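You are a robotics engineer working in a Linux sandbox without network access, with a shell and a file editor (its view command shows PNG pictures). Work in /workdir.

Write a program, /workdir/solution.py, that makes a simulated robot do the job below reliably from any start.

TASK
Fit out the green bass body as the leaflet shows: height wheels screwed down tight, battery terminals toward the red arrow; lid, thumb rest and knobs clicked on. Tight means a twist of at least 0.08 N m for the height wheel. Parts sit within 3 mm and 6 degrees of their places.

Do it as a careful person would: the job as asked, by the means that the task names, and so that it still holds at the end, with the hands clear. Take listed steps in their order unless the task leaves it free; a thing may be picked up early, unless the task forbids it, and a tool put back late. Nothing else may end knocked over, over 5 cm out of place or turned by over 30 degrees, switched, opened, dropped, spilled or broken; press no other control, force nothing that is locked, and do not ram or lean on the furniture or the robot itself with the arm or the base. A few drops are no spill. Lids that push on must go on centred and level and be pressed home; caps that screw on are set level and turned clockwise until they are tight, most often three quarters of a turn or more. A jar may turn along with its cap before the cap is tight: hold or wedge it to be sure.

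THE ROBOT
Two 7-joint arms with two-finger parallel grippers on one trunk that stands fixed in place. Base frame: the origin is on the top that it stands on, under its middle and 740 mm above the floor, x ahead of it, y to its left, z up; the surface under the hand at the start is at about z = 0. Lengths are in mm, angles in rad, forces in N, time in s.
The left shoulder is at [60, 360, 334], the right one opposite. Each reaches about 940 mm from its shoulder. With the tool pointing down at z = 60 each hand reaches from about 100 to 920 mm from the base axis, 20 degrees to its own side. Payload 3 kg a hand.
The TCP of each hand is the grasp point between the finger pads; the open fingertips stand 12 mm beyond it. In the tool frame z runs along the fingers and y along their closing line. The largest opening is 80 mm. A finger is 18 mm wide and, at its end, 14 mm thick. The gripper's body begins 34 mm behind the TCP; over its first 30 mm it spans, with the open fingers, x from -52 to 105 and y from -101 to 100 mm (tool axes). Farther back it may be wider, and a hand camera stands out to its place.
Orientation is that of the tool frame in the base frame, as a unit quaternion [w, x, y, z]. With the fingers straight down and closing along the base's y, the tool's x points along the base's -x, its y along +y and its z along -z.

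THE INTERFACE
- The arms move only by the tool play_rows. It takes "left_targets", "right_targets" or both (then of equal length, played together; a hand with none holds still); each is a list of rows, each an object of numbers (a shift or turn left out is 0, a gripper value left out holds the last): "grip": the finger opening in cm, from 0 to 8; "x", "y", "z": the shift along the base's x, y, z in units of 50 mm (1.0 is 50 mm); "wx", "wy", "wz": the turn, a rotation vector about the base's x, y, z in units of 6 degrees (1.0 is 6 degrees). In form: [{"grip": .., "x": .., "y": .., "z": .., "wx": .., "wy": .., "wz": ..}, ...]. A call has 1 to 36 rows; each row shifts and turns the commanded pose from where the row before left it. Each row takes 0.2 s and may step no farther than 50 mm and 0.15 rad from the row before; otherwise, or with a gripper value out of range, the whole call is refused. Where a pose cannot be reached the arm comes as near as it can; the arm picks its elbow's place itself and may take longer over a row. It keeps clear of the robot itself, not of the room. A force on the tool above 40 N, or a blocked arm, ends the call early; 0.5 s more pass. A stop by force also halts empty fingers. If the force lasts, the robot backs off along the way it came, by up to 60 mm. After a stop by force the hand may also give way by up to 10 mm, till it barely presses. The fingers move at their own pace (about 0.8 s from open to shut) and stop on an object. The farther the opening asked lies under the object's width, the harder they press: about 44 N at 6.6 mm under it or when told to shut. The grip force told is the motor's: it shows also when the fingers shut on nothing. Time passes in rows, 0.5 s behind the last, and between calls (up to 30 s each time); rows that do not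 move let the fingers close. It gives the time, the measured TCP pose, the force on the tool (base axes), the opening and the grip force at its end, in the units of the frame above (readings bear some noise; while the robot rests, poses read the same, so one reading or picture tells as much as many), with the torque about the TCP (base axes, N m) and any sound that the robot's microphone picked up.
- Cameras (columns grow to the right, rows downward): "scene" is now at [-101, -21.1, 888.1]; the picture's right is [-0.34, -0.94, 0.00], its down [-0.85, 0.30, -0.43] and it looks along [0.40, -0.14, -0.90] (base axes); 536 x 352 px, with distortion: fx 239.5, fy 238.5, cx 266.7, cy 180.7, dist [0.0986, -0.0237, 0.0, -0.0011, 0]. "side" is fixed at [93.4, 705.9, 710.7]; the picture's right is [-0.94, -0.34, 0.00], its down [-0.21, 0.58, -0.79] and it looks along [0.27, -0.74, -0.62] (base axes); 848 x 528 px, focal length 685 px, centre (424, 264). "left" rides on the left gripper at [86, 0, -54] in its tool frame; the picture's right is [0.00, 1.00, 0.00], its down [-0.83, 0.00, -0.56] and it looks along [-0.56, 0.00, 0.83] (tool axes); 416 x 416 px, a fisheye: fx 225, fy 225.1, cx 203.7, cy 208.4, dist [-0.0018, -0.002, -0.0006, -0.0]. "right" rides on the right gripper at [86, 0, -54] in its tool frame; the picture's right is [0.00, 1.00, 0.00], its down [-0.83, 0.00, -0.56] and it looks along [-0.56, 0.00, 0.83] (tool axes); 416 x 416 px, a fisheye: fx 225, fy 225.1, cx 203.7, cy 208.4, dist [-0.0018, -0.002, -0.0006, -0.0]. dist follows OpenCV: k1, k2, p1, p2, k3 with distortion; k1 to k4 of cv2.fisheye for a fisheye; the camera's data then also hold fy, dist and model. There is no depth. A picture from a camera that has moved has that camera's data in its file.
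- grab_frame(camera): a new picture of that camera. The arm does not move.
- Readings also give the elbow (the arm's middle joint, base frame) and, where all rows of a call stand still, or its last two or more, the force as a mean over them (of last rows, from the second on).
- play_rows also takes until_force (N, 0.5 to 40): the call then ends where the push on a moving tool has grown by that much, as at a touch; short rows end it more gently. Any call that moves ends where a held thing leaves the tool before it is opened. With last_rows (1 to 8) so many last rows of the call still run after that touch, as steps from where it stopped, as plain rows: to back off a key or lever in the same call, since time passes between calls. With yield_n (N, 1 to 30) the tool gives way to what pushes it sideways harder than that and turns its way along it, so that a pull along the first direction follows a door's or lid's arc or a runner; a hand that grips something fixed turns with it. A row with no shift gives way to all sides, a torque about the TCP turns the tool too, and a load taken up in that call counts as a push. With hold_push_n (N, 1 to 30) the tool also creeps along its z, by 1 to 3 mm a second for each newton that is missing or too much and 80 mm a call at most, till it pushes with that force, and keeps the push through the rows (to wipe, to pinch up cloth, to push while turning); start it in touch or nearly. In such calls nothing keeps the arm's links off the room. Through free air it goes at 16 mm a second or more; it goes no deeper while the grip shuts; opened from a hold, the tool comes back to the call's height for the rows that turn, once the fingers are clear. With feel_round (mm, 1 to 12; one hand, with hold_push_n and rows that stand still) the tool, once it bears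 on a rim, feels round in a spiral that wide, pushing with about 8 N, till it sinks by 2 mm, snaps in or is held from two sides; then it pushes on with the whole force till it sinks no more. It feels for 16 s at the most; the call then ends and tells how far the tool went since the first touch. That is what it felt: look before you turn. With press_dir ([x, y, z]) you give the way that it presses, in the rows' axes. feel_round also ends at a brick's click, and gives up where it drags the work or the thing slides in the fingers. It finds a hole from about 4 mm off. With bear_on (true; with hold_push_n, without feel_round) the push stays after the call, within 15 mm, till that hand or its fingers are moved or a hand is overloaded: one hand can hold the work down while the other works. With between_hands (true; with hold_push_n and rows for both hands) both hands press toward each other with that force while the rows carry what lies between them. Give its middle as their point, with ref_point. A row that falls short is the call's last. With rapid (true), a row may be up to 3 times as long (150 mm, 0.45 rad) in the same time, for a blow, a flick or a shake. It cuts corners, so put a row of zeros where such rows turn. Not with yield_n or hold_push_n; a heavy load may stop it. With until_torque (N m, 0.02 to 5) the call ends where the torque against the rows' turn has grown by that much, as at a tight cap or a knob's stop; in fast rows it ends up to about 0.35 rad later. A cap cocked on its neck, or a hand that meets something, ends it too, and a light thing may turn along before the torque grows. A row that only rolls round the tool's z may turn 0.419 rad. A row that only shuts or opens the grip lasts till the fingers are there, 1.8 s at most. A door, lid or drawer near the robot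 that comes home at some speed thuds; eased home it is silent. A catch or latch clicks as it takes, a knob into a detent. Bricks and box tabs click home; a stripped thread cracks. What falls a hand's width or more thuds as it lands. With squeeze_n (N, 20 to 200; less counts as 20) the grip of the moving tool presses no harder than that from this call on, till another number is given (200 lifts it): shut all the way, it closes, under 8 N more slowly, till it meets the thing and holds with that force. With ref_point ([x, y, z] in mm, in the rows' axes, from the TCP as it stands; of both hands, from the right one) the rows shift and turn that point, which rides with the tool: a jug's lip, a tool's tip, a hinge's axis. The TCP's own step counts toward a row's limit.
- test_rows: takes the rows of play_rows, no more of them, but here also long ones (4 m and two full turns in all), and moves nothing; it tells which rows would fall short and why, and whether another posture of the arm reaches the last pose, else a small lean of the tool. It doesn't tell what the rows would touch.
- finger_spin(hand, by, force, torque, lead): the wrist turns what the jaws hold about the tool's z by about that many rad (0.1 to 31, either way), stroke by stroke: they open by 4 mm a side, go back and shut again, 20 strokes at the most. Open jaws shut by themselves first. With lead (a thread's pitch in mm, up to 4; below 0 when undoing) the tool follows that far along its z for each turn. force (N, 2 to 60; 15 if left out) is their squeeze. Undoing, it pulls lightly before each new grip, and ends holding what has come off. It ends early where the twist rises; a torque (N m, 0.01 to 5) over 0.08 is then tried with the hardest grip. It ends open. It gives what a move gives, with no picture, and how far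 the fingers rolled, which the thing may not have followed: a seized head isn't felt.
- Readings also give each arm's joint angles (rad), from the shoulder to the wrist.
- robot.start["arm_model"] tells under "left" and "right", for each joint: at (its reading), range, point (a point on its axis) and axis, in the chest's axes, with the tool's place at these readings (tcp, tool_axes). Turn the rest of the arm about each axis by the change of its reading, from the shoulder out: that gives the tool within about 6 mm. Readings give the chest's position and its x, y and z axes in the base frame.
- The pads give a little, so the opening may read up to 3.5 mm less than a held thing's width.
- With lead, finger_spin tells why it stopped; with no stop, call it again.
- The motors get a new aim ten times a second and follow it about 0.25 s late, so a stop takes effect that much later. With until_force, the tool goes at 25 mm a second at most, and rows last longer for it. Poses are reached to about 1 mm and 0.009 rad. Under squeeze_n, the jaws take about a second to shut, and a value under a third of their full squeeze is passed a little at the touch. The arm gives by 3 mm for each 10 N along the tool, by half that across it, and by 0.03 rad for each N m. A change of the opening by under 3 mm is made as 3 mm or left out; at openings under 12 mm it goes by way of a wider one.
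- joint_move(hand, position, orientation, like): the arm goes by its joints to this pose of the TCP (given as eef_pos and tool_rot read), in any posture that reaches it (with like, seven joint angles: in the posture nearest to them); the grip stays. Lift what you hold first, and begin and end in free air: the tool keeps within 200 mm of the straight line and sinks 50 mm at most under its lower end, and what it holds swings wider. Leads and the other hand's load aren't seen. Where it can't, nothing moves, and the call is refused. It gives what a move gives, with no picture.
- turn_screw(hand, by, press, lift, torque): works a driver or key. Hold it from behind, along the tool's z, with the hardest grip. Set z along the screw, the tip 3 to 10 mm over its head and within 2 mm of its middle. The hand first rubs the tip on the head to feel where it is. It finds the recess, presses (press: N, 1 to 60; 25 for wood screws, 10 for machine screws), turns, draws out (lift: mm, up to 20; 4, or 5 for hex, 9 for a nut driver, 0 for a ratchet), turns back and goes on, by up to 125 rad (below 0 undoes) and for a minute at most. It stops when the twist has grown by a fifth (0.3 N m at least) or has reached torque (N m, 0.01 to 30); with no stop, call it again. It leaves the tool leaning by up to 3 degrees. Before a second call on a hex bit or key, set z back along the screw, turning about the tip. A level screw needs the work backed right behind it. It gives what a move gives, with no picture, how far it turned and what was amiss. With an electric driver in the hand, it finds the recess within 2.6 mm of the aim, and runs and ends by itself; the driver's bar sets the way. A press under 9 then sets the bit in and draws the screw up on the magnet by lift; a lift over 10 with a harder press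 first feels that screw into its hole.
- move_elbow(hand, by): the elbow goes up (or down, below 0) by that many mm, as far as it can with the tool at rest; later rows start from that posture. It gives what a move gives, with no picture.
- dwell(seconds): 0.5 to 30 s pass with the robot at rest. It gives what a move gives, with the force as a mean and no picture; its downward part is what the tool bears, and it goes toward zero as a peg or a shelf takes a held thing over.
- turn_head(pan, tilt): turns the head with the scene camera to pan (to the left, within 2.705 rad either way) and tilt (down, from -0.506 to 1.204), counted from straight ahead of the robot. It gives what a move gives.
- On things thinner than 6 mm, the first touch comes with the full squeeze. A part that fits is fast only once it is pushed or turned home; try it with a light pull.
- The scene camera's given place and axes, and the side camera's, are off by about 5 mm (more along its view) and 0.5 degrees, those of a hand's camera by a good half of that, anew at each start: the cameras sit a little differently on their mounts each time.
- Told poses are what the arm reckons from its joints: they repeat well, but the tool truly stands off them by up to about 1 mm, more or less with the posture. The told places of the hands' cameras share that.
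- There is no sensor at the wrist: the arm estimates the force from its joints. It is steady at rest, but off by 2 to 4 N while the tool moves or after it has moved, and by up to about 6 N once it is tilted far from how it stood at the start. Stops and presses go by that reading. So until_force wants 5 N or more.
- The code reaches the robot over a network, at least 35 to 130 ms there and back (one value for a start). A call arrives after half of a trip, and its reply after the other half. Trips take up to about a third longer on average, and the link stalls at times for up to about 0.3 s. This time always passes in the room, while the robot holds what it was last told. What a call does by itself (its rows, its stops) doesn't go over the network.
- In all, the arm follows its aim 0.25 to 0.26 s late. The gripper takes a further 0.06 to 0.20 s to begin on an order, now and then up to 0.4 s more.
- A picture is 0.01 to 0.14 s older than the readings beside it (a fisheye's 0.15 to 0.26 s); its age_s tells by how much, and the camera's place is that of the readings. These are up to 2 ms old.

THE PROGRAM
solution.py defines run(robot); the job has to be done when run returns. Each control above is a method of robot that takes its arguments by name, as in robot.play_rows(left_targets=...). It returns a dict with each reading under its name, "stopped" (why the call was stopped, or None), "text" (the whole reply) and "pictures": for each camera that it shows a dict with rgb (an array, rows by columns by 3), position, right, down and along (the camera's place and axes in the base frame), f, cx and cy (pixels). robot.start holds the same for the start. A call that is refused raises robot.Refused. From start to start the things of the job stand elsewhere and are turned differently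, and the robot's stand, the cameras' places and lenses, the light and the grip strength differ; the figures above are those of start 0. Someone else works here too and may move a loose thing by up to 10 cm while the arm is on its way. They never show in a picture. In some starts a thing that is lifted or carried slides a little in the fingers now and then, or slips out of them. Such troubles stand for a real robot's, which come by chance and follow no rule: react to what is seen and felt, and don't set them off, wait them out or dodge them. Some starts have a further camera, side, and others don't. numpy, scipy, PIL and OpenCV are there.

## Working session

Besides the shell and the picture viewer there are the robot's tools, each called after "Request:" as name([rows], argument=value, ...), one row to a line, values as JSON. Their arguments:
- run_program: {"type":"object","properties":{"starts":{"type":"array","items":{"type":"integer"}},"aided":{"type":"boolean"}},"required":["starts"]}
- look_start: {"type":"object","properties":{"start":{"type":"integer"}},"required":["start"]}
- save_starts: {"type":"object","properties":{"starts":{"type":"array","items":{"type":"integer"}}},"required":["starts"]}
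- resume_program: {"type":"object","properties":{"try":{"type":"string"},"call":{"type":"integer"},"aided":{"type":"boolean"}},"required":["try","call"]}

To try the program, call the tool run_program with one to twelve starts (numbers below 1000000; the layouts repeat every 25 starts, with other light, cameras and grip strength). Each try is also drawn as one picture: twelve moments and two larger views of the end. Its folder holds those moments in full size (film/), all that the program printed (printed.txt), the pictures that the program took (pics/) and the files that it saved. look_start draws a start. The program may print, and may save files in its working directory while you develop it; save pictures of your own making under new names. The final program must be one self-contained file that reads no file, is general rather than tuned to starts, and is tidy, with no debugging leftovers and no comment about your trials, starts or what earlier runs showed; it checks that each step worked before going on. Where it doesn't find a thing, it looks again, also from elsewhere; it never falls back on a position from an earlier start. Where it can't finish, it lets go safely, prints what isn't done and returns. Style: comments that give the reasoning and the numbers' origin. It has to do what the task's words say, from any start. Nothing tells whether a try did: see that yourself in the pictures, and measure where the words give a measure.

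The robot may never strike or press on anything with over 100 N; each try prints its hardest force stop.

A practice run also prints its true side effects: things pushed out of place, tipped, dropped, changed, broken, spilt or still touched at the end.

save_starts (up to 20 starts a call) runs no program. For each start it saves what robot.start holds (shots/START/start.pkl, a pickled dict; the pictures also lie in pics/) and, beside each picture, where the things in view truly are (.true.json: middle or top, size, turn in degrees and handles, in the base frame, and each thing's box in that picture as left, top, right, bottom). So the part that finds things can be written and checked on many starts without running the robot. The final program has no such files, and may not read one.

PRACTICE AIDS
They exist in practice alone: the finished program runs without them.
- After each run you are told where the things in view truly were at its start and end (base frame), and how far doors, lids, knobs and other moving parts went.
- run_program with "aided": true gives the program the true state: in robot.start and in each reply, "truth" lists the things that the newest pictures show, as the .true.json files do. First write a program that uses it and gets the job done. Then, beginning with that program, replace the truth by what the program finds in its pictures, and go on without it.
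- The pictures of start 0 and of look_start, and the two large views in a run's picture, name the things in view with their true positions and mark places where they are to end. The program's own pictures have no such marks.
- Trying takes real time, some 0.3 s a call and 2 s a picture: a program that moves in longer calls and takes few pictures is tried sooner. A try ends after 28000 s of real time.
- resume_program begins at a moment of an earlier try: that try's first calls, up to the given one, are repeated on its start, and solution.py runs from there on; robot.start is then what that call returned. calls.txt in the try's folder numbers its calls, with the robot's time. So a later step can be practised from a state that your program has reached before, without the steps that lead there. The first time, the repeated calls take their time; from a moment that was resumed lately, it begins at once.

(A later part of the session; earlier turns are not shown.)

```bash
cd /workdir/dev; cat src/20_room.py src/30_fit.py; sed -n 1,234p src/35_find.py
```

```text
# ---------------------------------------------------------------- the room

# The body is fixed to the bench, so the walls and the leaflet are measured in its frame too.
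BACK_WALL, RIGHT_WALL, LEFT_EDGE, FRONT_EDGE = 375.0, -628.0, 625.0, -440.0
MAT = (163.0, 241.0)
LEAFLET_FOOT, LEAFLET_TOP, LEAFLET_HALF = np.array([175.0, 0, 0]), np.array([322.0, 0, 267]), 208.0
TIP = 12.0  # the fingertips stand this far beyond the TCP
OVER_BODY = 122.0  # the TCP's height where a held part clears all that stands on the body

# Spheres (x, y, z, radius in the tool frame) over the gripper's body, its plug, camera and wrist.
PALM = np.array([(x, y, z, 11) for x in (-10, 10) for y in np.linspace(-91, 91, 11) for z in (-45, -90)]
                + [(x, y, -67, 11) for x in (-10, 10) for y in (-91, 91)]
                + [(-49, y, z, 5) for y in (-14, 0, 14) for z in (-49, -64, -78)]
                + [(93, 0, -66, 21), (62, 0, -80, 9), (0, 0, -135, 46), (0, 0, -170, 46)]
                + [(0, y, -130, 24) for y in (-78, -50, 50, 78)])


def hand_spheres(opening):
    """The palm and the fingers, which are 18 mm wide, 14 mm thick at the end and thicker from 16 mm up."""
    section = ((3, 9), (11, 9), (3, -3), (11, -3), (17, -13), (23, -24))
    return np.vstack([PALM, [(x, side * (opening / 2 + y), z, 3)
                             for side in (1, -1) for x in (-6, 0, 6) for y, z in section]])


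HAND_OPEN = hand_spheres(80)


def rod_gap(points, start, end, radius):
    start, span = np.asarray(start, float), np.subtract(end, start)
    along = np.clip(dot(points - start, span) / dot(span, span), 0, 1)
    return length(points - start - along[..., None] * span) - radius


def pin_gap(points, x, y, diameter, height):
    """The distance from one of the body's pins, for points in the body's frame."""
    return corner_gap(length(points[..., :2] - (x, y)) - diameter / 2, points[..., 2] - BODY_TOP - height)


def outline_distances(reach=600):
    """A map of the distance from the body's outline, a cell to the millimetre; below 0 inside."""
    inside = np.zeros((2 * reach + 1,) * 2, np.uint8)
    cv2.fillPoly(inside, [np.array(BODY_OUTLINE, np.int32)[:, ::-1] + reach], 1)
    return cv2.distanceTransform(1 - inside, cv2.DIST_L2, 0) - cv2.distanceTransform(inside, cv2.DIST_L2, 0)


BESIDE_BODY = outline_distances()


def beside_body(points):
    """The level distance from the body's outline, for points in the body's frame."""
    reach = len(BESIDE_BODY) // 2
    cells = np.clip(np.round(points[..., :2]).astype(int), -reach, reach) + reach
    return BESIDE_BODY[cells[..., 0], cells[..., 1]]


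class Room:
    """What the arms have to keep clear of. Each `gap` is a distance, and below 0 inside."""

    def __init__(self):
        self.body = None
        self.leaflet = np.array([-1, 1]) * (LEAFLET_HALF + 60)  # its two sides; till it is seen, all it may take up
        self.things = []
        self.missed = []  # the things that a hand went for and did not find as they were listed

    def times_missed(self, thing):
        return sum(other.kind is thing.kind and length(other.place - thing.place) < 8 for other in self.missed)

    def furniture_gap(self, points):
        """The distance from the walls, the leaflet, the bass body and the next bench's clutter."""
        p = carry(inverse(self.body), points)
        x, y, z = np.moveaxis(p, -1, 0)
        slope = unit(LEAFLET_TOP - LEAFLET_FOOT)
        face = np.maximum(z * slope[0] - (x - LEAFLET_FOOT[0]) * slope[2], z - LEAFLET_TOP[2])
        leaflet = corner_gap(face, np.maximum(self.leaflet[0] - y, y - self.leaflet[1]))
        return np.minimum.reduce([BACK_WALL - x, y - RIGHT_WALL, leaflet, corner_gap(beside_body(p), z - BODY_TOP),
                                  box_gap(p, (-900, 740, -50), (900, 2000, 160))])

    def fittings_gap(self, points):
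        """The distance from all the space that the body's pins and fitted parts may take up."""
        return box_gap(carry(inverse(self.body), points), (-133, -73, 0), (124, 190, BODY_TOP + 29))

    @staticmethod
    def stand_gap(points):
        """The distance from the robot's fixed parts: the camera post and the arms' bases with their plates."""
        p = np.array(points, float)
        p[..., 1] = np.abs(p[..., 1])
        return np.minimum.reduce([corner_gap(length(p[..., :2]) - 53, p[..., 2] - 45), rod_gap(p, (0, 0, 0), (0, 0, 60), 42),
                                  box_gap(p, (-130, -25, 82), (73, 25, 113)),
                                  rod_gap(p, (-8, 0, 110), (-100, 0, 888), 28),
                                  rod_gap(p, (60, 360, -50), (60, 360, 90), 82),
                                  rod_gap(p, (60, 360, 90), (60, 360, 334), 58),
                                  box_gap(p, (-95, 265, -50), (80, 455, 22)),
                                  box_gap(p, (-90, 285, -50), (50, 435, 100))])

    def things_gap(self, points, but=()):
        """The distance from the parts and from the body's pins."""
        flat = points.reshape(-1, 3)
        low, high = flat.min(0) - 100, flat.max(0) + 100
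        gaps = [np.full(points.shape[:-1], 100.0)]
        gaps += [thing.gap(points) for thing in self.things if thing not in but and thing.in_hand is None
                 and box_gap(thing.place, low, high) < 0]
        pins = [pin for pin in PINS if box_gap(carry(self.body, (*pin[:2], BODY_TOP)), low, high) < 0]
        if pins:
            on_body = carry(inverse(self.body), points)
            gaps += [pin_gap(on_body, *pin) for pin in pins]
        return np.minimum.reduce(gaps)

    def sight(self, eye, points, spheres):
        """Whether neither furniture nor the robot's stand nor these spheres hide points from the eye."""
        rays = eye - points
        stations = points[..., None, :] + np.linspace(0.02, 0.8, 16)[:, None] * rays[..., None, :]
        free = np.minimum(self.furniture_gap(stations), self.stand_gap(stations)).min(-1) > 0
        for centre, radius in zip(*spheres):
            along = np.clip(dot(centre - points, rays) / dot(rays, rays), 0, 1)
            free &= length(points + along[..., None] * rays - centre) > radius + 8
        return free

    def open_table(self, points):
        """Whether points lie over bare table: off the mat, the leaflet, the robot and the edges."""
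        x, y, _ = np.moveaxis(carry(inverse(self.body), points), -1, 0)
        return ((x < BACK_WALL - 6) & (x > FRONT_EDGE) & (y > RIGHT_WALL + 6) & (y < LEFT_EDGE - 8)
                & ((np.abs(x) > MAT[0]) | (np.abs(y) > MAT[1])) & (self.stand_gap(points * [1, 1, 0]) > 6)
                & ((x < MAT[0]) | (y < self.leaflet[0]) | (y > self.leaflet[1])))


# ---------------------------------------------------------------- fitting models to edges

def contour(eye, corners):
    """The corners of a convex solid that make up its outline from the eye, in their order."""
    rays = corners - eye
    ahead = unit(rays.mean(0))
    across = unit(np.cross(ahead, (0.31, 0.95, 0.02)))
    flat = rays @ np.array([across, np.cross(ahead, across)]).T / np.maximum(rays @ ahead, 1)[:, None]
    return corners[cv2.convexHull((1000 * flat).astype(np.float32), returnPoints=False)[:, 0]]


def silhouette(eye, corners, step=2.0):
    """Samples along that outline: point, tangent, outward normal."""
    chain = contour(eye, corners)
    links = np.roll(chain, -1, 0) - chain
    # Links are counted by the length that they show, so those that point at the eye get no samples.
    ends = np.cumsum(length(np.cross(links, unit(chain - eye))))
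    at = np.arange(step / 2, ends[-1], step)
    k = np.searchsorted(ends, at)
    points = chain[k] + links[k] * (1 - (ends[k] - at) / np.diff(ends, prepend=0)[k])[:, None]
    normals = unit(np.cross(links[k], points - eye))
    normals *= np.sign(dot(normals, points - corners.mean(0)))[:, None]
    return np.stack([points, unit(links[k]), normals], 1)


def fingers(shot):
    """Both fingers as convex solids: the pad's end, and the carrier that flares out above it."""
    half = shot.opening / 2
    sections = (((0, 13.5, 12), (0, 15, -8)), ((9, 15, -5), (14, 26, -22), (12, 26, -40)))
    return [carry(shot.tool, [(x, side * (half + y), z) for *ys, z in section for y in ys for x in (-9.5, 9.5)])
            for section in sections for side in (1, -1)]


def clear_pixels(shot, solids=(), margin=2):
    """Where a hand camera's picture shows the room: inside the lens, and off the hand and the solids."""
    rows, columns = np.indices(shot.rgb.shape[:2])
    a, b = (columns - shot.centre[0]) / shot.focal[0], (rows - shot.centre[1]) / shot.focal[1]
    # The lens ends 1.05 rad off its axis. The gripper's body hides what lies below an arc that is
    # 0.74 rad from the axis in the middle; the mount's play moves that by up to 0.04 rad.
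    clear = ((np.hypot(a, b) < 1.03) & (b < 0.69 - 0.26 * a * a)).astype(np.uint8)
    for corners in fingers(shot) + shot.screens + list(solids):
        outline = shot.project(silhouette(shot.eye, corners, 3)[:, 0])
        cv2.fillPoly(clear, [np.round(outline * 8).astype(np.int32)], 0, shift=3)
    return cv2.erode(clear, np.ones((2 * margin + 1,) * 2, np.uint8), borderValue=0)


def in_picture(shot, pose, edges):
    """Pixels of edge samples, the edges' normals there, and how a step of the pose moves them."""
    view = inverse(shot.pose) @ pose
    points, tangents, normals = np.moveaxis(edges, 1, 0)
    uv = shot.pixels(carry(view, points))
    rate = np.stack([shot.pixels(carry(view, points + 0.01 * axis)) - uv for axis in np.eye(3)], 1) / 0.01
    along = unit(np.einsum("ni,nij->nj", tangents, rate))
    across = along[:, ::-1] * [1, -1]
    slope = np.einsum("nij,nj->ni", rate, across)
    sign = np.where(dot(slope, normals) < 0, -1, 1)[:, None]
    return uv, across * sign, np.c_[slope, np.cross(points, slope)] * sign


def find_edges(image, uv, across, reach):
    """The offset and strength of the best edge near each pixel. In a one-channel image only steps
    upward count, in a coloured one all."""
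    at = np.arange(-reach - 1.5, reach + 1.51, 0.5)
    line = uv[:, None] + at[:, None] * across[:, None]
    aside = across[:, None, ::-1] * [0.8, -0.8]
    profile = sum(sample(image, line + k * aside, cv2.INTER_CUBIC) for k in (-1, 0, 1)) / 3
    step = (profile[:, 3:] + profile[:, 2:-1] - profile[:, 1:-2] - profile[:, :-3]) / 2
    step, at = (length(step) if step.ndim == 3 else step), (at[3:] + at[:-3]) / 2
    peaks = step[:, 1:-1] * ((step[:, 1:-1] >= step[:, 2:]) & (step[:, 1:-1] > step[:, :-2]))
    k, i = (peaks * np.exp(-(at[1:-1] / reach) ** 2)).argmax(1) + 1, np.arange(len(uv))
    before, top, after = step[i, k - 1], step[i, k], step[i, k + 1]
    offset = at[k] + np.clip(0.25 * (before - after) / np.minimum(before - 2 * top + after, -1e-6), -0.5, 0.5)
    return offset, np.maximum(peaks[i, k - 1], 0)


def measure(shot, image, clear, pose, edges, reach):
    """For the edge samples that show: their points, Jacobian, offsets (px) and trust (0 to 1)."""
    uv, across, jacobian = in_picture(shot, pose, edges)
    shown = sample(clear, uv, cv2.INTER_NEAREST) > 0
    if not shown.any():
        return np.zeros((0, 3)), np.zeros((0, 6)), np.zeros(0), np.zeros(0)
    offset, strength = find_edges(image, uv[shown], across[shown], reach)
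    # The pictures' grain makes steps of 2 to 3 grey levels.
    full = 5 if image.ndim == 2 else 12
    trust = np.minimum(strength / full, 1) ** 2 * np.maximum(1 - (offset / max(0.8 * reach, 1.3)) ** 2, 0) ** 2
    return edges[shown, 0], jacobian[shown], offset, trust


EDGE_NOISE = 0.35  # px, the scatter of the edges round a fitted model


def body_edges(eye):
    """The rims of the cavities and the outlines of the pins and nuts, all with green on their outer side."""
    edges = [BODY_RIMS]
    for corners in BODY_PINS:
        outline = silhouette(eye, corners, 1.5)
        # A pin's foot lies in its own shadow.
        edges.append(outline[outline[:, 0, 2] > BODY_TOP + 4])
    for nut, shaft in zip(NUTS, SHAFTS):
        outline = silhouette(eye, nut, 1.0)
        rays = unit(eye - outline[:, 0])
        sight = outline[:, None, 0] + np.arange(0, 25, 2.0)[:, None] * rays[:, None]
        edges.append(outline[pin_gap(sight, *shaft).min(1) > 0.8])
    return np.concatenate(edges)


BODY_RIMS = np.concatenate([rim(x, y, BODY_TOP, a, b, 4, 2.5) for x, y, a, b in CAVITIES + (NECK_POCKET,)])
BODY_RIMS = BODY_RIMS[BODY_RIMS[:, 0, 1] > -160]
BODY_PINS = [solid(d, d, d / 2, ((BODY_TOP, 0), (BODY_TOP + h, 0)), x, y) for x, y, d, h in POSTS + STUDS + THUMB_PINS]
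# From above, a shaft lies within the outline of its nut, which is 12 mm across the flats.
NUTS = [np.array([turn("z", 60 * k)[:, 0] * 6.93 + (x, y, BODY_TOP + z) for k in range(6) for z in (0, 2)])
        for x, y, _, _ in SHAFTS]


def greenness(shot):
    return shot.rgb[..., 1] - shot.rgb[..., 0]


def calibrate(shots, body):
    """Finds the body, and how the camera really sits on its hand, from views of it from all sides."""
    mount, drift = MOUNT, np.zeros(12)
    # What is known beforehand: the body lies level and 45 mm high, the mount is right to 3 mm and 0.4 degrees.
    doubt = np.array([20, 20, 0.3, 1e-3, 1e-3, 0.05, 4, 4, 4, 0.01, 0.01, 0.01])
    masks = [clear_pixels(shot, margin=8) for shot in shots]
    for reach in (14, 12, 8, 6, 4, 3, 2, 2):
        normal, pull, trusts = np.diag(doubt ** -2.0), -drift / doubt ** 2, []
        for shot, clear in zip(shots, masks):
            shot.pose = shot.tool @ mount
            camera = inverse(body) @ shot.pose
            _, jacobian, offset, trust = measure(shot, greenness(shot), clear, body, body_edges(camera[:3, 3]), reach)
            axes, shift, twist = camera[:3, :3], jacobian[:, :3], jacobian[:, 3:]
            jacobian = np.c_[jacobian, -shift @ axes, (np.cross(camera[:3, 3], shift) - twist) @ axes]
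            # The edges of one view share the arm's error, so ten of them count as one.
            weighted = jacobian.T * trust / (10 * EDGE_NOISE ** 2)
            normal, pull = normal + weighted @ jacobian, pull + weighted @ offset
            trusts.append(trust)
        step = np.linalg.solve(normal, pull)
        body, mount, drift = nudged(body, step[:6]), nudged(mount, step[6:]), drift + step
    return body, mount, min(trust.mean() for trust in trusts)


def refine(shots, pose, edges_of, doubt, reaches, image_of, solids=(), weight_of=None):
    """Fits a pose to the edges in some pictures. Gives it with the share of the edges that was found."""
    doubt, drift = np.array(doubt, float), np.zeros(6)
    views = [(shot, image_of(shot), clear_pixels(shot, solids) if len(solids) else shot.clear) for shot in shots]
    for reach in reaches:
        normal, pull, found, count = np.diag(doubt ** -2.0), -drift / doubt ** 2, 0.0, 8.0
        for shot, image, clear in views:
            points, jacobian, offset, trust = measure(shot, image, clear, pose,
                                                      edges_of(carry(inverse(pose), shot.eye)), reach)
            weight = np.ones(len(points)) if weight_of is None else weight_of(points)
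            weighted = jacobian.T * trust * weight / (3 * EDGE_NOISE ** 2)
            normal, pull = normal + weighted @ jacobian, pull + weighted @ offset
            found, count = found + trust @ weight, count + weight.sum()
        step = np.linalg.solve(normal, pull)
        pose, drift = nudged(pose, step), drift + step
    return pose, found / count


def part_edges(kind, eye):
    return np.concatenate([silhouette(eye, kind.corners, 1.5 if kind.size[0] < 30 else 2.5), kind.marks])


LEVEL = (3, 3, 1e-3, 1e-3, 1e-3, 0.15)  # a part that rests on a known surface can only shift and turn


def fit_part(shots, kind, pose, doubt=LEVEL, reaches=(5, 4, 3, 2, 2), solids=()):
    doubt = np.r_[doubt[:5], 1e-3 if kind.round else doubt[5]]
    return refine(shots, pose, lambda eye: part_edges(kind, eye), doubt, reaches, lambda shot: shot.rgb, solids)


def fit_body(shots, body, spot, solids):
    """The body's frame, trued up on the edges round one spot of it."""
    return refine(shots, body, body_edges, (3, 3, 0.3, 1e-3, 1e-3, 0.01), (8, 6, 4, 3, 2, 2), greenness, solids,
                  lambda points: 1 / (1 + (length(points[:, :2] - spot[:2]) / 50) ** 2) ** 2)


def fit_held(shot, kind, in_hand, doubt, reaches):
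    """Fits a part that shows between the fingers. Gives its frame in the tool's, and the share found."""
    pose, share = refine([shot], shot.tool @ in_hand, lambda eye: np.concatenate([part_edges(kind, eye), kind.brim]),
                         (*doubt, 1e-3, 1e-3, 1e-3 if kind.round else 0.01), reaches, lambda shot: shot.rgb)
    return inverse(shot.tool) @ pose, share


def slide_in_hand(shot, kind, seen):
    """How far a held part has slid down since it showed at `seen` in the tool's frame."""
    fits = [fit_held(shot, kind, seen @ lying(0, 0, -by), (0.05, 0.3, 0.5), (2, 2)) for by in np.arange(0, 8, 0.75)]
    now, share = max(fits, key=lambda fit: fit[1])
    slide = -(inverse(seen) @ now)[2, 3]
    # Edges behind the part make up a little of the share, and the light moves its own by up to 1 mm.
    return slide if share > fits[0][1] + 0.08 and slide > 1.2 else 0.0


# ---------------------------------------------------------------- finding things

def find_body(shot):
    """The body's frame to some 5 mm, from its three copper-coloured cavities in the green."""
    cell = 2.0
    xs, ys = np.arange(60, 640, cell), np.arange(-520, 520, cell)
    top = shot.colours(plane(xs, ys, BODY_TOP)) + 5
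    redness = np.clip((top[..., 0] - top[..., 1]) / (top[..., 0] + top[..., 1]), -0.15, 0.25)
    patch = plane(np.arange(-90, 91) * cell, np.arange(-90, 91) * cell, 0)
    best = (-1.0, None)
    for yaw in range(-30, 31, 2):
        p = patch @ turn("z", yaw)
        inside = np.minimum.reduce([box_gap(p, (x - a / 2, y - b / 2, -99), (x + a / 2, y + b / 2, 99))
                                    for x, y, a, b in CAVITIES])
        near = (inside < 24).astype(np.float32)
        pattern = (inside < 0) - np.float32((inside < 0).sum() / near.sum()) * near
        match = cv2.matchTemplate(redness, pattern / np.float32((inside < 0).sum()), cv2.TM_CCORR)
        _, score, _, (j, i) = cv2.minMaxLoc(match)
        if score > best[0]:
            best = (score, lying(xs[i + 90], ys[j + 90], 0, yaw))
    return best


def find_leaflet(shot, body):
    """How far the leaflet stands off the body's middle, from the steps at its two white sides."""
    ys = np.arange(-420.0, 420)
    up = np.linspace(0.05, 0.95, 40)[:, None, None]
    points = LEAFLET_FOOT + up * (LEAFLET_TOP - LEAFLET_FOOT) + ys[:, None] * np.array([0, 1, 0])
    white = np.log(shot.colours(carry(body, points))[..., 2] + 5)
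    step = np.median(white[:, 10:] - white[:, :-10], 0)
    width = int(2 * LEAFLET_HALF)
    both = np.minimum(step[:-width], -step[width:]) + 0.3 * (step[:-width] - step[width:])
    return both.max(), ys[both.argmax() + 5] + LEAFLET_HALF


def fit_leaflet(shots, body, middle):
    """Trues that up with the hands' pictures, on the sides of its face and of the sheet that it stands on."""
    edges = np.array([(LEAFLET_FOOT + part * span + (0, side * LEAFLET_HALF, 1), unit(span), (0, side, 0))
                      for span in (0.4 * (LEAFLET_TOP - LEAFLET_FOOT), np.array([150.0, 0, 0]))
                      for part in np.linspace(0.03, 1, 36) for side in (1, -1)])
    fits = [refine(shots, body @ lying(0, middle + by, 0), lambda eye: edges, (3, 6, 0.1, 1e-4, 1e-4, 1e-4),
                   (4, 3, 2), lambda shot: shot.rgb) for by in range(-16, 17, 4)]
    pose, share = max(fits, key=lambda fit: fit[1])
    return share, (inverse(body) @ pose)[1, 3]


def matches(shots, near, edges, span, yaws, cell, outline=None):
    """Yields the fits of level edges within `span` of the frame `near`: score and pose, the best first.
    With the corners of a solid for `outline`, its outline in each picture counts too.

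    A picture is drawn flat onto the edges' plane, and each edge in it becomes a complex number
    of twice its direction, so that dark on light counts the same as light on dark."""
    level, radius, ahead = edges[0, 0, 2], length(edges[:, 0, :2]).max(), np.array([1, 1j, 0])
    size = cv2.getOptimalDFTSize(int(2 * (span + radius + (0 if outline is None else 15)) / cell) + 6)
    at, spectra = (np.arange(size) - size // 2) * cell, []
    for shot in shots:
        uv = shot.project(carry(near, plane(at, at, level)))
        flat = sample(shot.smooth, uv)
        lines = (((cv2.Sobel(flat, -1, 0, 1) + 1j * cv2.Sobel(flat, -1, 1, 0)) / 8) ** 2).mean(-1)
        # Wood grain changes the brightness by some 2 % a millimetre, the edge of a part by 6 % or more.
        lines *= sample(shot.clear, uv, cv2.INTER_NEAREST) / (np.abs(lines) + (0.03 * cell) ** 2)
        spectra.append(fft.fft2(lines.astype(np.complex64)))
    best, best_yaw = np.full((size, size), -1, np.float32), np.zeros((size, size))
    for yaw in yaws:
        swing, total = np.exp(1j * np.radians(yaw)), 0
        for shot, spectrum in zip(shots, spectra):
            points, tangents = edges[:, 0], edges[:, 1]
            if outline is not None:
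                eye = carry(inverse(near @ lying(0, 0, 0, yaw)), shot.eye)
                points, tangents, _ = np.moveaxis(np.concatenate([edges, silhouette(eye, outline)]), 1, 0)
                rays = (points - eye) / (points - eye)[:, 2:]
                points, tangents = points + rays * (level - points[:, 2:]), unit(tangents - rays * tangents[:, 2:])
            pattern, p = np.zeros((size, size), np.complex64), points @ ahead * swing / cell
            cells = tuple(np.round([p.real, p.imag]).astype(int) % size)
            np.add.at(pattern, cells, -(tangents @ ahead * swing) ** 2)
            total = total + spectrum * fft.fft2(pattern).conj() / (len(points) * len(shots))
        score = fft.ifft2(total).real
        best_yaw[score > best] = yaw
        best = np.maximum(best, score)
    best[np.hypot(*np.meshgrid(at, at)) > span] = -1
    while True:
        _, score, _, (j, i) = cv2.minMaxLoc(best)
        yield score, near @ lying(at[i], at[j], 0, best_yaw[i, j])
        cv2.circle(best, (j, i), int((0.3 * radius + 4) / cell), -1, -1)


def headings(kind, swing, cell):
    """From one heading to the next, the part's ends move by a cell and a half."""
    steps = int(np.ceil(np.radians(swing) * kind.size[:2].max() / (3 * cell)))
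    return np.arange(-steps, steps + 1) * swing / max(steps, 1)


def part_matches(shots, kind, near, span, swing, cell):
    return matches(shots, near, kind.top, span, headings(kind, 0 if kind.round else swing, cell), cell)


def solid_matches(shots, kind, near, span, slant):
    """Yields the fits of a part's whole outline, at any heading; `slant` is a turn out of the level."""
    cell, level = 1 + kind.size[0] / 200, slant[2, 2] == 1
    edges = kind.top @ slant.T
    yaws = headings(kind, 180 if not level else 0 if kind.round else 90, cell)
    for score, pose in matches(shots, near, edges, span, yaws, cell, kind.corners @ slant.T):
        yield score, pose @ frame((0, 0, 0), slant)


def tint(colours):
    """The brightness, redness and blueness of the median of some colours, as logarithms."""
    red, green, blue = np.log(np.median(colours.reshape(-1, 3), 0) + 8)
    return np.array([green, red - green, blue - green])


def top_colours(shot, kind, pose):
    return shot.colours(carry(pose, plane(np.linspace(-0.38, 0.38, 15) * kind.size[0],
                                          np.linspace(-0.33, 0.33, 9) * kind.size[1], kind.top[0, 0, 2])))


def colour_score(shot, kind, pose, anywhere=False):
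    """0 where a part has the colour of its kind, and less the farther it is off.

    The colour is taken against the wood round the part. For a part that may lie `anywhere`, it is taken
    against the wood as this camera has seen it before, which leaves the brightness less certain."""
    if anywhere:
        wood, spread = shot.wood - (0.25, 0, 0), np.hypot(kind.spread, (0.3, 0.02, 0.03))
    else:
        around = rim(0, 0, 0, kind.size[0] + 24, kind.size[1] + 24, 12)[:, 0]
        wood, spread = tint(shot.colours(carry(pose, around))), kind.spread
    off = length((tint(top_colours(shot, kind, pose)) - wood - kind.colour) / spread)
    return -0.04 * max(off ** 2 - 3, 0)


def hollow_score(shots, kind, pose):
    """Above 0 where a part's groove or bores show dark as they would if it lay this way, below 0 where they don't."""
    if kind.hollow is None:
        return 0.0
    inside, beside, facing = kind.hollow
    # Seen at a slant, only half of a bore is dark.
    contrasts = [np.median(shade(shot, pose, beside)) - np.percentile(shade(shot, pose, inside), 20)
                 for shot in shots if dot(pose[:3, :3] @ facing, unit(shot.eye - pose[:3, 3])) > 0.35]
    return np.clip(np.mean(contrasts) - 0.3, -0.4, 0.5) if contrasts else 0.0


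def shade(shot, pose, points):
    return np.log(shot.colours(carry(pose, points)).mean(-1) + 8)


def knurl_score(shot, kind, pose):
    """Above 0 where the knurl of a wheel or knob runs along the axis that it has if it lies this way, else below."""
    if not kind.upright.round:
        return 0.0
    middle, radius = kind.height / 2 * UP, kind.upright.radius
    eye = carry(inverse(pose), shot.eye) - middle
    out = spin(unit(eye - kind.up * dot(eye, kind.up)), kind.up, np.linspace(-0.8, 0.8, 21)[:, None])
    along = np.linspace(-0.25, 0.2, int(kind.upright.height * 0.6))[:, None] * kind.upright.height * kind.up
    shades = shade(shot, pose, middle + radius * out + along)
    across, lengthwise = (np.mean(np.diff(shades, axis=axis) ** 2) for axis in (0, 1))
    return 0.4 * (across - lengthwise) / (across + lengthwise + 0.002)


def glint_score(shot, kind, pose):
    """Chrome mirrors what is round it, so its outline is faint; but its dome always shows a lamp's glint."""
    if kind.upright is not CHROME_KNOB:
        return 0.0
    blue = top_colours(shot, kind, pose)[..., 2] + 8
    return 0.45 * np.clip(2 * np.log(blue.max() / np.median(blue)) - 0.4, -0.4, 1)


def red_end_ahead(shots, pose):
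    """The battery's pose, turned so that its x points to the red band by the terminals."""
    tops = [top_colours(shot, BATTERY, pose) for shot in shots]
    return pose if sum(tint(top[-3:])[1] - tint(top[:3])[1] for top in tops) > 0 else pose @ lying(0, 0, 0, 180)


def shows(shot, room, kind, pose):
    """Whether a picture shows nearly all of a part's top, and from near enough."""
    points = carry(pose, kind.top[::3, 0])
    clear = (sample(shot.clear, shot.project(points), cv2.INTER_NEAREST) > 0) & room.sight(shot.eye, points, shot.links)
    return clear.mean() > 0.8 and length(shot.eye - pose[:3, 3]) < 370


# Parts score 1.0 to 1.8 from above and 0.7 or more at a slant. The best of all the shadows, knots
# and corners on the table stays under 0.8, and any one bare spot under 0.7.
SURE, LIKELY, DOUBTFUL = 0.95, 0.7, 0.6


def judge(shots, kind, pose, by_colour=True):
    """Fits a supposed part to pictures that show it, and gives a score with the fitted pose.

    The score adds up the share of the edges that lie where they should, how well those of the top
    run along the model's, and the colour. It is a little lower the fewer the pictures are."""
    pose, _ = fit_part(shots, kind, pose, reaches=(4, 3, 2, 2))
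    scores = []
    for shot in shots:
        own, share = fit_part([shot], kind, pose, (0.7, 0.7, 0.3, 1e-3, 1e-3, 0.02), (2, 2))
        scores.append(share + next(part_matches([shot], kind, own, 1.5, 0, 1.0))[0] + glint_score(shot, kind, own)
                      + by_colour * colour_score(shot, kind, own))
    return np.mean(scores) - 0.15 / len(shots), red_end_ahead(shots, pose) if kind is BATTERY else pose


def sightings(shots, room, kind):
    """What may be parts of one kind on the free table: score and thing, the best first."""
    guesses = []
    for shot in shots:
        near = lying(*(shot.eye + shot.aim)[:2] / 2, 0, yaw_of(room.body))
        for score, pose in islice(part_matches([shot], kind, near, 1.1 * shot.eye[2], 90, 1.5), 60):
            if score < 0.25:
                break
            if (room.open_table(pose[:3, 3]) and colour_score(shot, kind, pose) + glint_score(shot, kind, pose) > -0.8
                    and room.things_gap(pose[:3, 3] + UP) > 4):
                guesses.append((score, pose))
    found, tried = [], []
    for _, pose in sorted(guesses, key=lambda guess: -guess[0]):
        if len(tried) < 30 and all(length((pose - other)[:3, 3]) > 3 for other in tried):
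            tried.append(pose)
            showing = [shot for shot in shots if shows(shot, room, kind, pose)]
            if showing:
                score, pose = judge(showing, kind, pose)
                found.append((score, Thing(kind, pose)))
    return sorted(found, key=lambda sighting: -sighting[0])


def may_lie_at(room, kind, pose):
    """Whether a loose part can be at this pose: not in mid air, nor inside the table, the body or another part."""
    a, b, _ = kind.size
    core = carry(pose, [(x * a, y * b, kind.shoulder / 2) for x in (-0.35, 0, 0.35) for y in (-0.25, 0.25)])
    beside, lowest = beside_body(carry(inverse(room.body), core)), carry(pose, kind.corners)[:, 2].min()
    gap = min((thing.gap(core).min() for thing in room.things if thing.in_hand is None), default=np.inf)
    propped = min(beside.min(), gap) < 0.2 * a + 12
    # The cavities' floors are 26 mm over the table, and the mat is 3 mm thick.
    return gap > 0 and lowest > -4 and (core[beside < -4, 2] > 24).all() and (propped or pose[2, 3] < 5.5 and pose[2, 2] > 0.98)


def glimpses(shots, room, kind):
```

```bash
cd /workdir/dev; cat src/45_holds.py src/50_survey.py; sed -n 286,296p src/60_job.py
```

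```text
# ---------------------------------------------------------------- ways to get hold of a part

EASY = 3.3  # a plan that costs less is taken as it is; comfortable ones cost about 1
FIN = 5.0  # the lid is taken by the fin on its top, which is this thick


def jaw_span(kind, yaw=0):
    """What the jaws close on, with the hand at this heading to the part. The battery's terminals stand out by 4 mm."""
    if yaw % 180 and not kind.round:
        return kind.size[0] + 4 * (kind.upright is BATTERY)
    return FIN if kind is LID else kind.size[1]


class Hold:
    """A way to get at a part. `way` lists tool poses in the part's frame, from the one to look
    from to the one that touches it; `span` is what the jaws then close on, or 0 for a press."""

    def __init__(self, way, span, opening, cost, plain=False):
        self.way, self.span, self.opening, self.cost, self.plain = np.array(way), span, opening, cost, plain
        self.release = None  # where it tips the part over: the tool's pose to let go in, from the part's new frame


def plain_holds(kind):
    """Upright on the part's middle, as it goes into its seat.

    The first look is from beyond the part, where the camera sees it from nearly straight above;
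    an error in height then makes none in its place."""
    holds, span = [], jaw_span(kind)
    for yaw, play, (ahead, height) in product(range(0, 360, 15 if kind.round else 180), (7, 4, 2.5),
                                              ((50, 80), (30, 95), (60, 125))):
        stations = ((ahead, height), (ahead / 2, height), (0, height), (0, kind.height + 22), (0, kind.grip))
        holds.append(Hold([tool_at(turn("z", yaw) @ [x, 0, z], yaw) for x, z in stations], span, span + 2 * play,
                          (7 - play) / 6 + (height - 80) / 100, plain=True))
    return holds


def leaning_way(point, yaw, lean, lower, aside=0.0):
    """Along the fingers, till a spot of their end is at `point`: the spot lies `lower` mm toward the
    lower edge and `aside` mm along the closing line."""
    tool = tool_at((0, 0, 0), yaw, lean)
    tool = shifted(tool, point - carry(tool, (lower * np.clip(lean / 20, -1, 1), aside, TIP)))
    return [shifted(tool, (10 * UP - 45 * tool[:3, 2]) * part) for part in (1, 0.5, 0)]


def awkward_holds(thing):
    """Any pinch that will lift a part out of a tight place: leaning, off its middle or end to end.

    The leans end where the camera (28 degrees) or the plug on the other side comes down to the table."""
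    kind, holds = thing.kind, []
    long_side = kind.size[0] if kind is not LID else 27.0
    sides = [(yaw, x) for yaw in range(0, 360, 15 if kind.round else 180)
             for x in ([0] if long_side < 25 else np.linspace(-1, 1, 7) * (long_side / 2 - 7))]
    if not kind.round and kind.size[0] < 65:
        sides += [(90, 0), (270, 0)]
    # Among the fittings on the body there may be room only for a pinch by the top 4 mm.
    deepest = min(kind.grip - TIP, 6)
    depths = (deepest, kind.shoulder - 4) if thing.on_body and kind.shoulder > deepest + 6 else (deepest,)
    for (yaw, x), lean, play, depth in product(sides, (0, 10, 19, 27, -12, -25, -38), (7, 3.5), depths):
        span, height = jaw_span(kind, yaw), depth + 3 * abs(np.sin(np.radians(lean)))
        holds.append(Hold(leaning_way(np.array([x, 0, height]), yaw, lean, 6), span, span + 2 * play,
                          abs(lean) / 60 + abs(x) / 60 + (7 - play) / 6 + (depth - deepest) / 6))
    return holds


def tipping_holds(kind):
    """For a part that lies on its side or head: a pinch with the hand leaning as far as it can to one
    side, to let go with it leaning to the other. From those 74 degrees the part falls onto its next face."""
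    holds = []
    if kind.up[2]:
        ways = range(0, 360, 30) if kind.round else (90, 270) if kind.size[0] > 30 else (0, 90, 180, 270)
    else:
        ways = [round(np.degrees(np.arctan2(kind.up[1], kind.up[0])))]
    for way, (about, lean, later), play in product(ways, ((0, -45, 29), (180, 29, -45)), (7, 3.5)):
        yaw, span = way + about, jaw_span(kind, way)
        hold = Hold(leaning_way((2 + 3 * abs(np.sin(np.radians(lean)))) * UP, yaw, lean, 6), span, span + 2 * play, (7 - play) / 6)
        # It is set down on the edge between the two faces, unless the fingertips would get there first.
        middle = carry(inverse(hold.way[-1]), kind.height / 2 * UP)
        height = (jaw_span(kind, way + 90) * np.sin(np.radians(74)) + kind.height * np.cos(np.radians(74))) / 2
        tool = tool_at((0, 0, 0), yaw, later)
        tool = shifted(tool, height * UP - carry(tool, middle))
        hold.release = shifted(tool, max(1.5 - carry(tool, [(-9, 0, TIP), (9, 0, TIP)])[:, 2].min(), 0) * UP)
        holds.append(hold)
    return holds


def proper_holds(kind):
    """The holds that bring a part nearer to its seat."""
    return plain_holds(kind) if kind is kind.upright else tipping_holds(kind)


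def presses(thing, bench_yaw):
    """Fingertips on a part's top, to drag it from where no pinch gets round it.

    In a corner it takes one finger of the wide open hand, which is only 50 mm from the hand's end."""
    kind, holds = thing.kind, []
    reach = kind.size[0] / 2 - 10
    spots = (0, -reach, -reach / 2, reach / 2, reach) if reach > 20 and kind is not LID else (0,)
    for x, yaw, lean, aside in product(spots, range(0, 360, 15), (20, 28, 35, -20, -35, -50), (0, 50, -50)):
        way = leaning_way(np.array([x, 0, kind.height]), yaw + bench_yaw - yaw_of(thing.pose), lean, 9, aside)
        holds.append(Hold(way, 0, 80 if aside else 0, abs(lean) / 60 + abs(x) / 60 + abs(aside) / 80))
    return holds


def slack(room, tools, opening, thing, but=()):
    """For each tool pose: how much more room the hand has there than the errors of place ask for."""
    outline, palm = hand_spheres(opening), slice(len(PALM))
    points = carry_all(tools, outline[:, :3])
    # Where the part lies on the body, the fingertips have to go down to that.
    raised = points + 4 * thing.on_body * UP
    gaps = np.minimum.reduce([room.furniture_gap(raised) - 3.5, room.stand_gap(points) - 6,
                              room.things_gap(points, (thing, *but)) - 1.5])
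    gaps[:, palm] = np.minimum.reduce([gaps[:, palm], points[:, palm, 2] - 4, thing.gap(points[:, palm]) - 2])
    return (gaps - outline[:, 3]).min(1)


class Plan:
    """A hold with the hand for it and the posture to begin in."""

    def __init__(self, cost, thing, hold, hand, joints):
        self.cost, self.thing, self.hold, self.hand, self.joints = cost, thing, hold, hand, joints
        self.drag = None  # the shift, where the part is to be dragged
        self.frees = None  # the other part, where this one is only in the way

    @property
    def way(self):
        return self.thing.pose @ self.hold.way

    @property
    def end(self):
        return self.way[-1] if self.drag is None else shifted(self.way[-1], self.drag)


class Planner:
    """Chooses holds, and remembers those that didn't work out."""

    def __init__(self, arms, room):
        self.arms, self.room, self.barred = arms, room, []

    def bar(self, hand, tool):
        self.barred.append((hand, tool))

    def doubt(self, hand, tool):
        """The cost of a pose like those that failed before: each one nearby counts against it."""
        near = [np.abs(tool - failed)[:3, :3].max() for other, failed in self.barred
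                if hand == other and length((tool - failed)[:3, 3]) < 30]
        return np.inf if near and min(near) < 0.1 else sum(3 if turned < 0.6 else 1 for turned in near)

    def with_room(self, thing, holds, but=()):
        """The holds that the hand has room for, each with its cost, the cheapest first."""
        found = []
        for opening in {hold.opening for hold in holds}:
            group = [hold for hold in holds if hold.opening == opening]
            ways = thing.pose @ np.array([hold.way for hold in group])
            spare = slack(self.room, ways[:, -1], opening, thing, but)
            for station in range(ways.shape[1] - 1):
                left = spare > 0
                if left.any():
                    # The jaws are wide open for the first look, and travel wants some more room.
                    there = slack(self.room, ways[left, station], opening if station else 80, thing, but)
                    spare[left] = np.minimum(spare[left], there - (0 if station else 2))
            found += [(hold.cost + (max(9 - room, 0) / 7) ** 2, hold) for hold, room in zip(group, spare) if room > 0]
        return sorted(found, key=lambda option: option[0])

    def choose(self, thing, holds, extra=lambda hand, hold: 0.0, but=()):
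        """The best plan among some holds, or None. `extra` is the cost of what is to follow."""
        arms, best, known = self.arms, None, set()
        for cost, hold in self.with_room(thing, holds, but):
            if best and cost + 0.3 > best.cost:
                break
            way = thing.pose @ hold.way[[0, -1]]
            for hand in HANDS:
                key = hand, way.tobytes()
                if key in known:
                    continue
                known.add(key)
                strain, joints = arms.posture(hand, way, arms.joints(hand))
                # The far hand is used only where it is clearly the better one.
                total = cost + strain + self.doubt(hand, way[-1]) + 0.4 * ((thing.place[1] > 0) != (hand == "left"))
                if total < (best.cost if best else np.inf):
                    total += extra(hand, hold)
                    if total < (best.cost if best else np.inf):
                        best = Plan(total, thing, hold, hand, joints)
        return best

    def freedom(self, thing, by):
        """How far a part would be from furniture and robot after these shifts, up to a hand's half length."""
        points = thing.footprint()[None] + by[:, None]
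        return np.minimum(np.minimum(self.room.furniture_gap(points), self.room.stand_gap(points) - 10).min(1), 105)

    def choose_drag(self, thing, but=()):
        """The best plan to drag a part toward open table, or None."""
        room = self.room
        shifts = np.array([turn("z", way + yaw_of(room.body))[:, 0] * far for way in range(0, 360, 15) for far in (20, 35, 55)])
        gain = self.freedom(thing, shifts) - self.freedom(thing, np.zeros((1, 3)))
        path = thing.footprint() + shifts[:, None, None] * np.linspace(0.15, 1, 7)[:, None, None]
        near = room.things_gap(path, (thing, *but)).min((1, 2))
        free = room.open_table(thing.place + shifts) & (near > 2) & (gain > 8)
        order = [k for k in np.argsort(-(gain + np.minimum(near, 15))) if free[k]][:8]
        drags = {}

        def best_drag(hand, hold):
            tool = thing.pose @ hold.way[-1]
            for k in order:
                stations = np.array([shifted(tool, shifts[k] * part) for part in (0.33, 0.66, 1)])
                if (slack(room, stations, hold.opening, Thing(thing.kind, shifted(thing.pose, -200 * UP)), (thing, *but)).min() > 0
                        and np.isfinite(self.arms.posture(hand, [tool, stations[-1]])[0])):
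                    drags[hand, hold] = shifts[k]
                    return (55 - gain[k]) / 30
            return np.inf

        plan = self.choose(thing, presses(thing, yaw_of(room.body)), best_drag, but) if order else None
        if plan:
            plan.drag = drags[plan.hand, plan.hold]
        return plan

    def free_spot(self, hand, thing, extra, away_from=None):
        """The best place on open table to set a held part down at, so that it can then be taken in a proper way.

        Gives the part's pose there and the posture for the tool above it, or None."""
        room, arms, kind = self.room, self.arms, thing.kind
        proper = [hold for hold in proper_holds(kind) if hold.cost == 0]
        cells = carry(room.body, plane(np.arange(-260, 300, 20.0), np.arange(-540, 560, 20.0), 0)).reshape(-1, 3)
        spare = np.minimum.reduce([room.things_gap(cells) - 15, room.furniture_gap(cells) - 35, room.stand_gap(cells) - 100])
        spare = np.minimum(spare, 85) - (kind.size[0] + kind.size[1]) / 4
        # An arm works at ease from 335 to 735 mm off its own axis.
        stretch = {other: np.maximum(np.abs(length((cells - SHOULDER[other])[:, :2]) - 535) - 200, 0) for other in HANDS}
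        usable = room.open_table(cells) & (spare > 0) & (stretch[hand] < 120)
        if away_from is not None:
            usable &= length(cells - away_from.place) > 140
        later = np.min([stretch[other] + 20 * min(8, *(extra(other, hold) for hold in proper)) for other in HANDS], 0)
        promise = length(cells - arms.tool(hand)[:3, 3]) / 15 - np.minimum(spare, 35) + stretch[hand] + later
        heading, tried, least, best = yaw_of(arms.tool(hand) @ thing.in_hand), [], np.inf, None
        for cell in cells[usable][np.argsort(promise[usable])]:
            if least < 2.5 + len(tried) / 10 or len(tried) > 80:
                break
            if tried and length(cell - np.array(tried)).min() < 35:
                continue
            tried.append(cell)
            for swing in (0, 30, -30, 60, -60, 90, -90, 120, -120, 150, -150, 180):
                there = Thing(kind, lying(*cell, heading + swing))
                tool = there.pose @ inverse(thing.in_hand)
                if (slack(room, tool[None], arms.opening(hand) + 14, there)[0] < 2
                        or room.things_gap(there.footprint()).min() < 8):
                    continue
                cost, joints = arms.posture(hand, [shifted(tool, 45 * UP), tool], arms.joints(hand))
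                cost += self.doubt(hand, tool)
                if cost > min(5, least - 1):
                    continue
                plan = self.choose(there, proper, extra)
                cost += plan.cost if plan else 10
                if cost < least and arms.has_route(hand, joints):
                    least, best = cost, (there.pose, joints)
                if least < 2.5 or kind.round:
                    break
        return best


# ---------------------------------------------------------------- looking over the bench

class Survey:
    """Finds out where everything is, and keeps the room's list of things up to date."""

    def __init__(self, arms, room):
        self.arms, self.room = arms, room
        self.body = {}  # the body's frame as each arm reckons it; the two differ by up to 3 mm

    def missing(self, kind):
        return kind.count - sum(thing.kind.upright is kind for thing in self.room.things)

    def begin(self):
        leaflet = self.find_bench()
        shots = []
        for hand in HANDS:
            self.calibrate(hand)
            cells = self.table_cells()
            side = self.look_over(hand, cells, 240)
            self.arms.wood[hand] = tint(np.vstack([shot.colours(cells[in_view(carry(inverse(shot.pose), cells))]) for shot in side]))
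            shots += side
        share, middle = fit_leaflet(shots, self.room.body, leaflet)
        if share > 0.35:
            self.room.leaflet = middle + np.array([-1, 1]) * (LEAFLET_HALF + 1)
        self.search(self.take_stock(shots), 0)

    def find_bench(self):
        """Finds the body and the leaflet with the head's camera."""
        arms, best = self.arms, (-1.0, None)
        for pan in (0.0, -0.35, 0.35):
            arms.call("turn_head", pan=pan, tilt=1.1)
            best = max(best, find_body(arms.look("scene")), key=lambda found: found[0])
            if best[0] > 0.15:
                break
        if best[0] < 0.08:
            raise Trouble("the bass body is not to be seen")
        self.room.body = best[1]
        for hand in HANDS:
            arms.park(hand)
        shot = arms.look("scene")
        self.room.body = max(best, find_body(shot), key=lambda found: found[0])[1]
        score, middle = find_leaflet(shot, self.room.body)
        if score > 0.4:
            self.room.leaflet = middle + np.array([-1, 1]) * (LEAFLET_HALF + 15)
        return middle

    def calibrate(self, hand):
        """Looks at the body from four sides and from higher up; that tells the camera's mount."""
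        arms, room = self.arms, self.room
        arms.park(OTHER[hand])
        way = 1 if hand == "right" else -1
        for swing in (0, 25, -25):
            shots = []
            for side, height in ((40, 230), (-90, 135), (0, 135), (90, 135), (170, 135)):
                middle = carry(room.body, (-10, 60, 0))
                out = middle - SHOULDER[hand]
                yaw = np.degrees(np.arctan2(out[1], out[0])) + way * side + swing
                try:
                    arms.reach(hand, [tool_at(middle + turn("z", yaw) @ [45, 0, height], yaw)])
                except NoWay:
                    continue
                shots.append(arms.look(hand))
            if len(shots) < 3:
                continue
            # The head's camera may be 20 mm off, which is more than the edge fit takes up.
            guess = max((next(matches([shot], room.body, BODY_RIMS, 40, range(-8, 9), 1.5)) for shot in shots),
                        key=lambda found: found[0])[1]
            body, mount, share = calibrate(shots, guess)
            if share > 0.55:
                room.body, self.body[hand], arms.mount[hand] = body, body, mount
                return
        raise Trouble(f"the {hand} camera can't make out the body's edges")

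    def table_cells(self, and_body=False):
        """Points over the bare table, and over the body and its mat if wanted."""
        cells = plane(np.arange(-335, 361, 25.0), np.arange(-600, 616, 25.0), 8).reshape(-1, 3)
        inner = and_body & (np.abs(cells[:, :2]) <= MAT).all(1)
        cells[beside_body(cells) < 0, 2] += BODY_TOP
        cells = carry(self.room.body, cells)
        return cells[(self.room.open_table(cells) | inner) & (cells[:, 0] > -10)]

    def spare(self, tool):
        """How far the open hand at a pose is from all that is fixed."""
        room, shell = self.room, carry(tool, HAND_OPEN[:, :3])
        return (np.minimum.reduce([room.furniture_gap(shell), room.stand_gap(shell), room.fittings_gap(shell)]) - HAND_OPEN[:, 3]).min()

    def views(self, hand, cells, height):
        """Poses and postures for a few pictures that show all these cells, as far as they can be seen."""
        arms, room, spacing = self.arms, self.room, 0.3 * height
        aims = np.unique(np.round(cells / spacing) * spacing * [1, 1, 0], axis=0)
        tools = []
        for yaw, lean in product(range(0, 360, 30), (-15, 10)):
            camera = tool_at((0, 0, 0), yaw, lean) @ MOUNT
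            ray = camera[:3, :3] @ FREE_VIEW
            tools += [tool_at(aim + ray * height / ray[2] - camera[:3, 3], yaw, lean) for aim in aims]
        seen = np.array([carry(inverse(tool @ MOUNT), cells) for tool in tools])
        shown = in_view(seen) & (length(seen) < 1.35 * height)
        views, unseen, checked = [], np.ones(len(cells), bool), {}
        # Always the view that adds most; whether the arm can take it is worked out only then.
        while True:
            gain = (shown & unseen).sum(1)
            k = gain.argmax()
            if gain[k] <= len(cells) // 200:
                return views
            if k in checked:
                unseen &= ~shown[k]
                views.append((tools[k], checked[k]))
                continue
            cost, checked[k] = arms.posture(hand, [tools[k]]) if self.spare(tools[k]) > 20 else (np.inf, None)
            shown[k] &= cost < 2
            if shown[k].any():
                shown[k, shown[k]] = room.sight(carry(tools[k], MOUNT[:3, 3]), cells[shown[k]], arms.links(hand, checked[k]))

    def look_over(self, hand, cells, height):
        """Pictures of those of the cells that lie on this hand's side."""
        cells = cells[(cells[:, 1] > 0) == (hand == "left")]
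        if not len(cells):
            return []
        self.arms.park(OTHER[hand])
        return self.take_views(hand, self.views(hand, cells, height))

    def look_with_both(self, cells, height):
        """Pictures of these cells; the hand that is out already goes first."""
        hands = sorted(HANDS, key=lambda hand: np.abs(self.arms.joints(hand) - PARKED[hand])[:6].max() < 0.1)
        return [shot for hand in hands for shot in self.look_over(hand, cells, height)]

    def take_views(self, hand, views):
        arms, shots = self.arms, []
        while views:
            nearest = np.argmin([np.abs(joints - arms.joints(hand)).max() for _, joints in views])
            try:
                arms.travel(hand, *views.pop(nearest))
            except NoWay:
                continue
            shots.append(arms.look(hand))
        return shots

    def take_stock(self, shots):
        """Strikes out the loose things that these pictures don't bear out, and adds the missing ones
        that they show. Gives the places where a missing one only might be."""
        room, doubts = self.room, []
        for thing in [thing for thing in room.things if thing.seat is None and not thing.fell]:
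            showing = [shot for shot in shots if shows(shot, room, thing.kind, thing.pose)]
            if showing and judge(showing, thing.kind, thing.pose)[0] < LIKELY:
                room.things.remove(thing)
        # Big parts first, since an end or a corner of one may pass for a small part.
        for kind in sorted(KINDS, key=lambda kind: -kind.size[0]):
            for score, thing in sightings(shots, room, kind) if self.missing(kind) else ():
                if self.missing(kind) and room.things_gap(thing.footprint()).min() > -1:
                    if score > SURE:
                        room.things.append(thing)
                    elif score > DOUBTFUL:
                        doubts.append(thing.place)
        return doubts

    def search(self, places, radius):
        """Looks for what is missing: round these places, then at doubtful spots, then everywhere."""
        cells = self.table_cells()
        for height in (200, 160, 230, 160, 170):
            if not any(self.missing(kind) for kind in KINDS):
                return
            if height in (230, 170):
                wanted = cells
            elif len(places):
                wanted = cells[cdist(cells[:, :2], np.array(places)[:, :2]).min(1) < radius + 25]
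            else:
                continue
            places, radius = self.take_stock(self.look_with_both(wanted, height))[:6], 0

    # -- parts that have fallen

    def views_round(self, hand, place):
        """Up to four views from different sides that show the flanks of a part at this place as well as its top."""
        arms, room, options, views = self.arms, self.room, [], []
        low = OVER_BODY if beside_body(carry(inverse(room.body), place)) < 60 else 75
        for yaw in range(0, 360, 30):
            for extra, (ahead, height) in enumerate(((10, low), (45, low + 10), (0, low + 50), (-20, low + 90))):
                tool = tool_at(place * [1, 1, 0] + turn("z", yaw) @ [ahead, 0, height], yaw)
                cost, joints = arms.posture(hand, [tool]) if self.spare(tool) > 10 else (np.inf, None)
                if cost < 3 and room.sight(carry(tool, MOUNT[:3, 3]), place[None] + 8 * UP, arms.links(hand, joints))[0]:
                    options.append((cost + extra, yaw, tool, joints))
                    break
        for _, yaw, tool, joints in sorted(options, key=lambda option: option[0]):
            if all(abs(wrap(yaw - yaw_of(other))) > 75 for other, _ in views):
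                views.append((tool, joints))
        return views

    def inspect(self, kind, place, span):
        """Looks at one place from all sides, for a part of this kind within `span` of it. Gives score and thing."""
        views, best = {hand: self.views_round(hand, place) for hand in HANDS}, (0, None)
        for hand in sorted(HANDS, key=lambda hand: (len(views[hand]) < 3, length(SHOULDER[hand] - place))):
            self.arms.park(OTHER[hand])
            if self.arms.opening(hand) < 78:
                self.arms.grip(hand, 80)
            shots = self.take_views(hand, views[hand])
            for slants in (FLAT, ASLANT):
                if shots and best[0] < SURE:
                    best = max([best, *fallen_fits(shots, self.room, kind, place, span, slants)], key=lambda fit: fit[0])
            if len(shots) > 1:
                break
        return best

    def spots(self, kind, place):
        """Yields the places to look for a part: where it fell, then what shows ever farther from there."""
        cells, tried = self.table_cells(and_body=True), [place]
        yield place
        for radius, height in ((110, 190), (260, 220), (2000, 230), (2000, 170)):
            shots = self.look_with_both(cells[length((cells - place)[:, :2]) < radius], height)
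            spots = [spot for spot in glimpses(shots, self.room, kind) if length((spot - np.array(tried))[:, :2]).min() > 20][:3]
            tried += spots
            yield from spots

    def find_fallen(self, kind, place):
        """Looks for a part that may lie any way up, and on the body too. A doubtful fit may be one end of it."""
        fits = [(LIKELY, None)]
        for spot in self.spots(kind, place):
            fits.append(self.inspect(kind, spot, 40))
            if DOUBTFUL < fits[-1][0] < SURE and length((fits[-1][1].place - spot)[:2]) > 15:
                fits.append(self.inspect(kind, fits[-1][1].place, 40))
            if fits[-1][0] >= SURE:
                break
        return max(fits, key=lambda fit: fit[0])[1]
        if press > 0.8:
            arms.shift(hand, press * UP, pressing=True)
        arms.grip(hand, max(arms.held_at[hand], jaw_span(thing.kind) if thing.kind is PAD else 0) + wider)

    def rise(self, hand):
        """Takes a hand straight up to where it can travel from."""
        place = self.arms.aim[hand][:3, 3]
        height = OVER_BODY if beside_body(carry(inverse(self.room.body), place)) < 60 else 65
        if place[2] < height:
            self.arms.shift(hand, (height - place[2]) * UP, step=10)
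```

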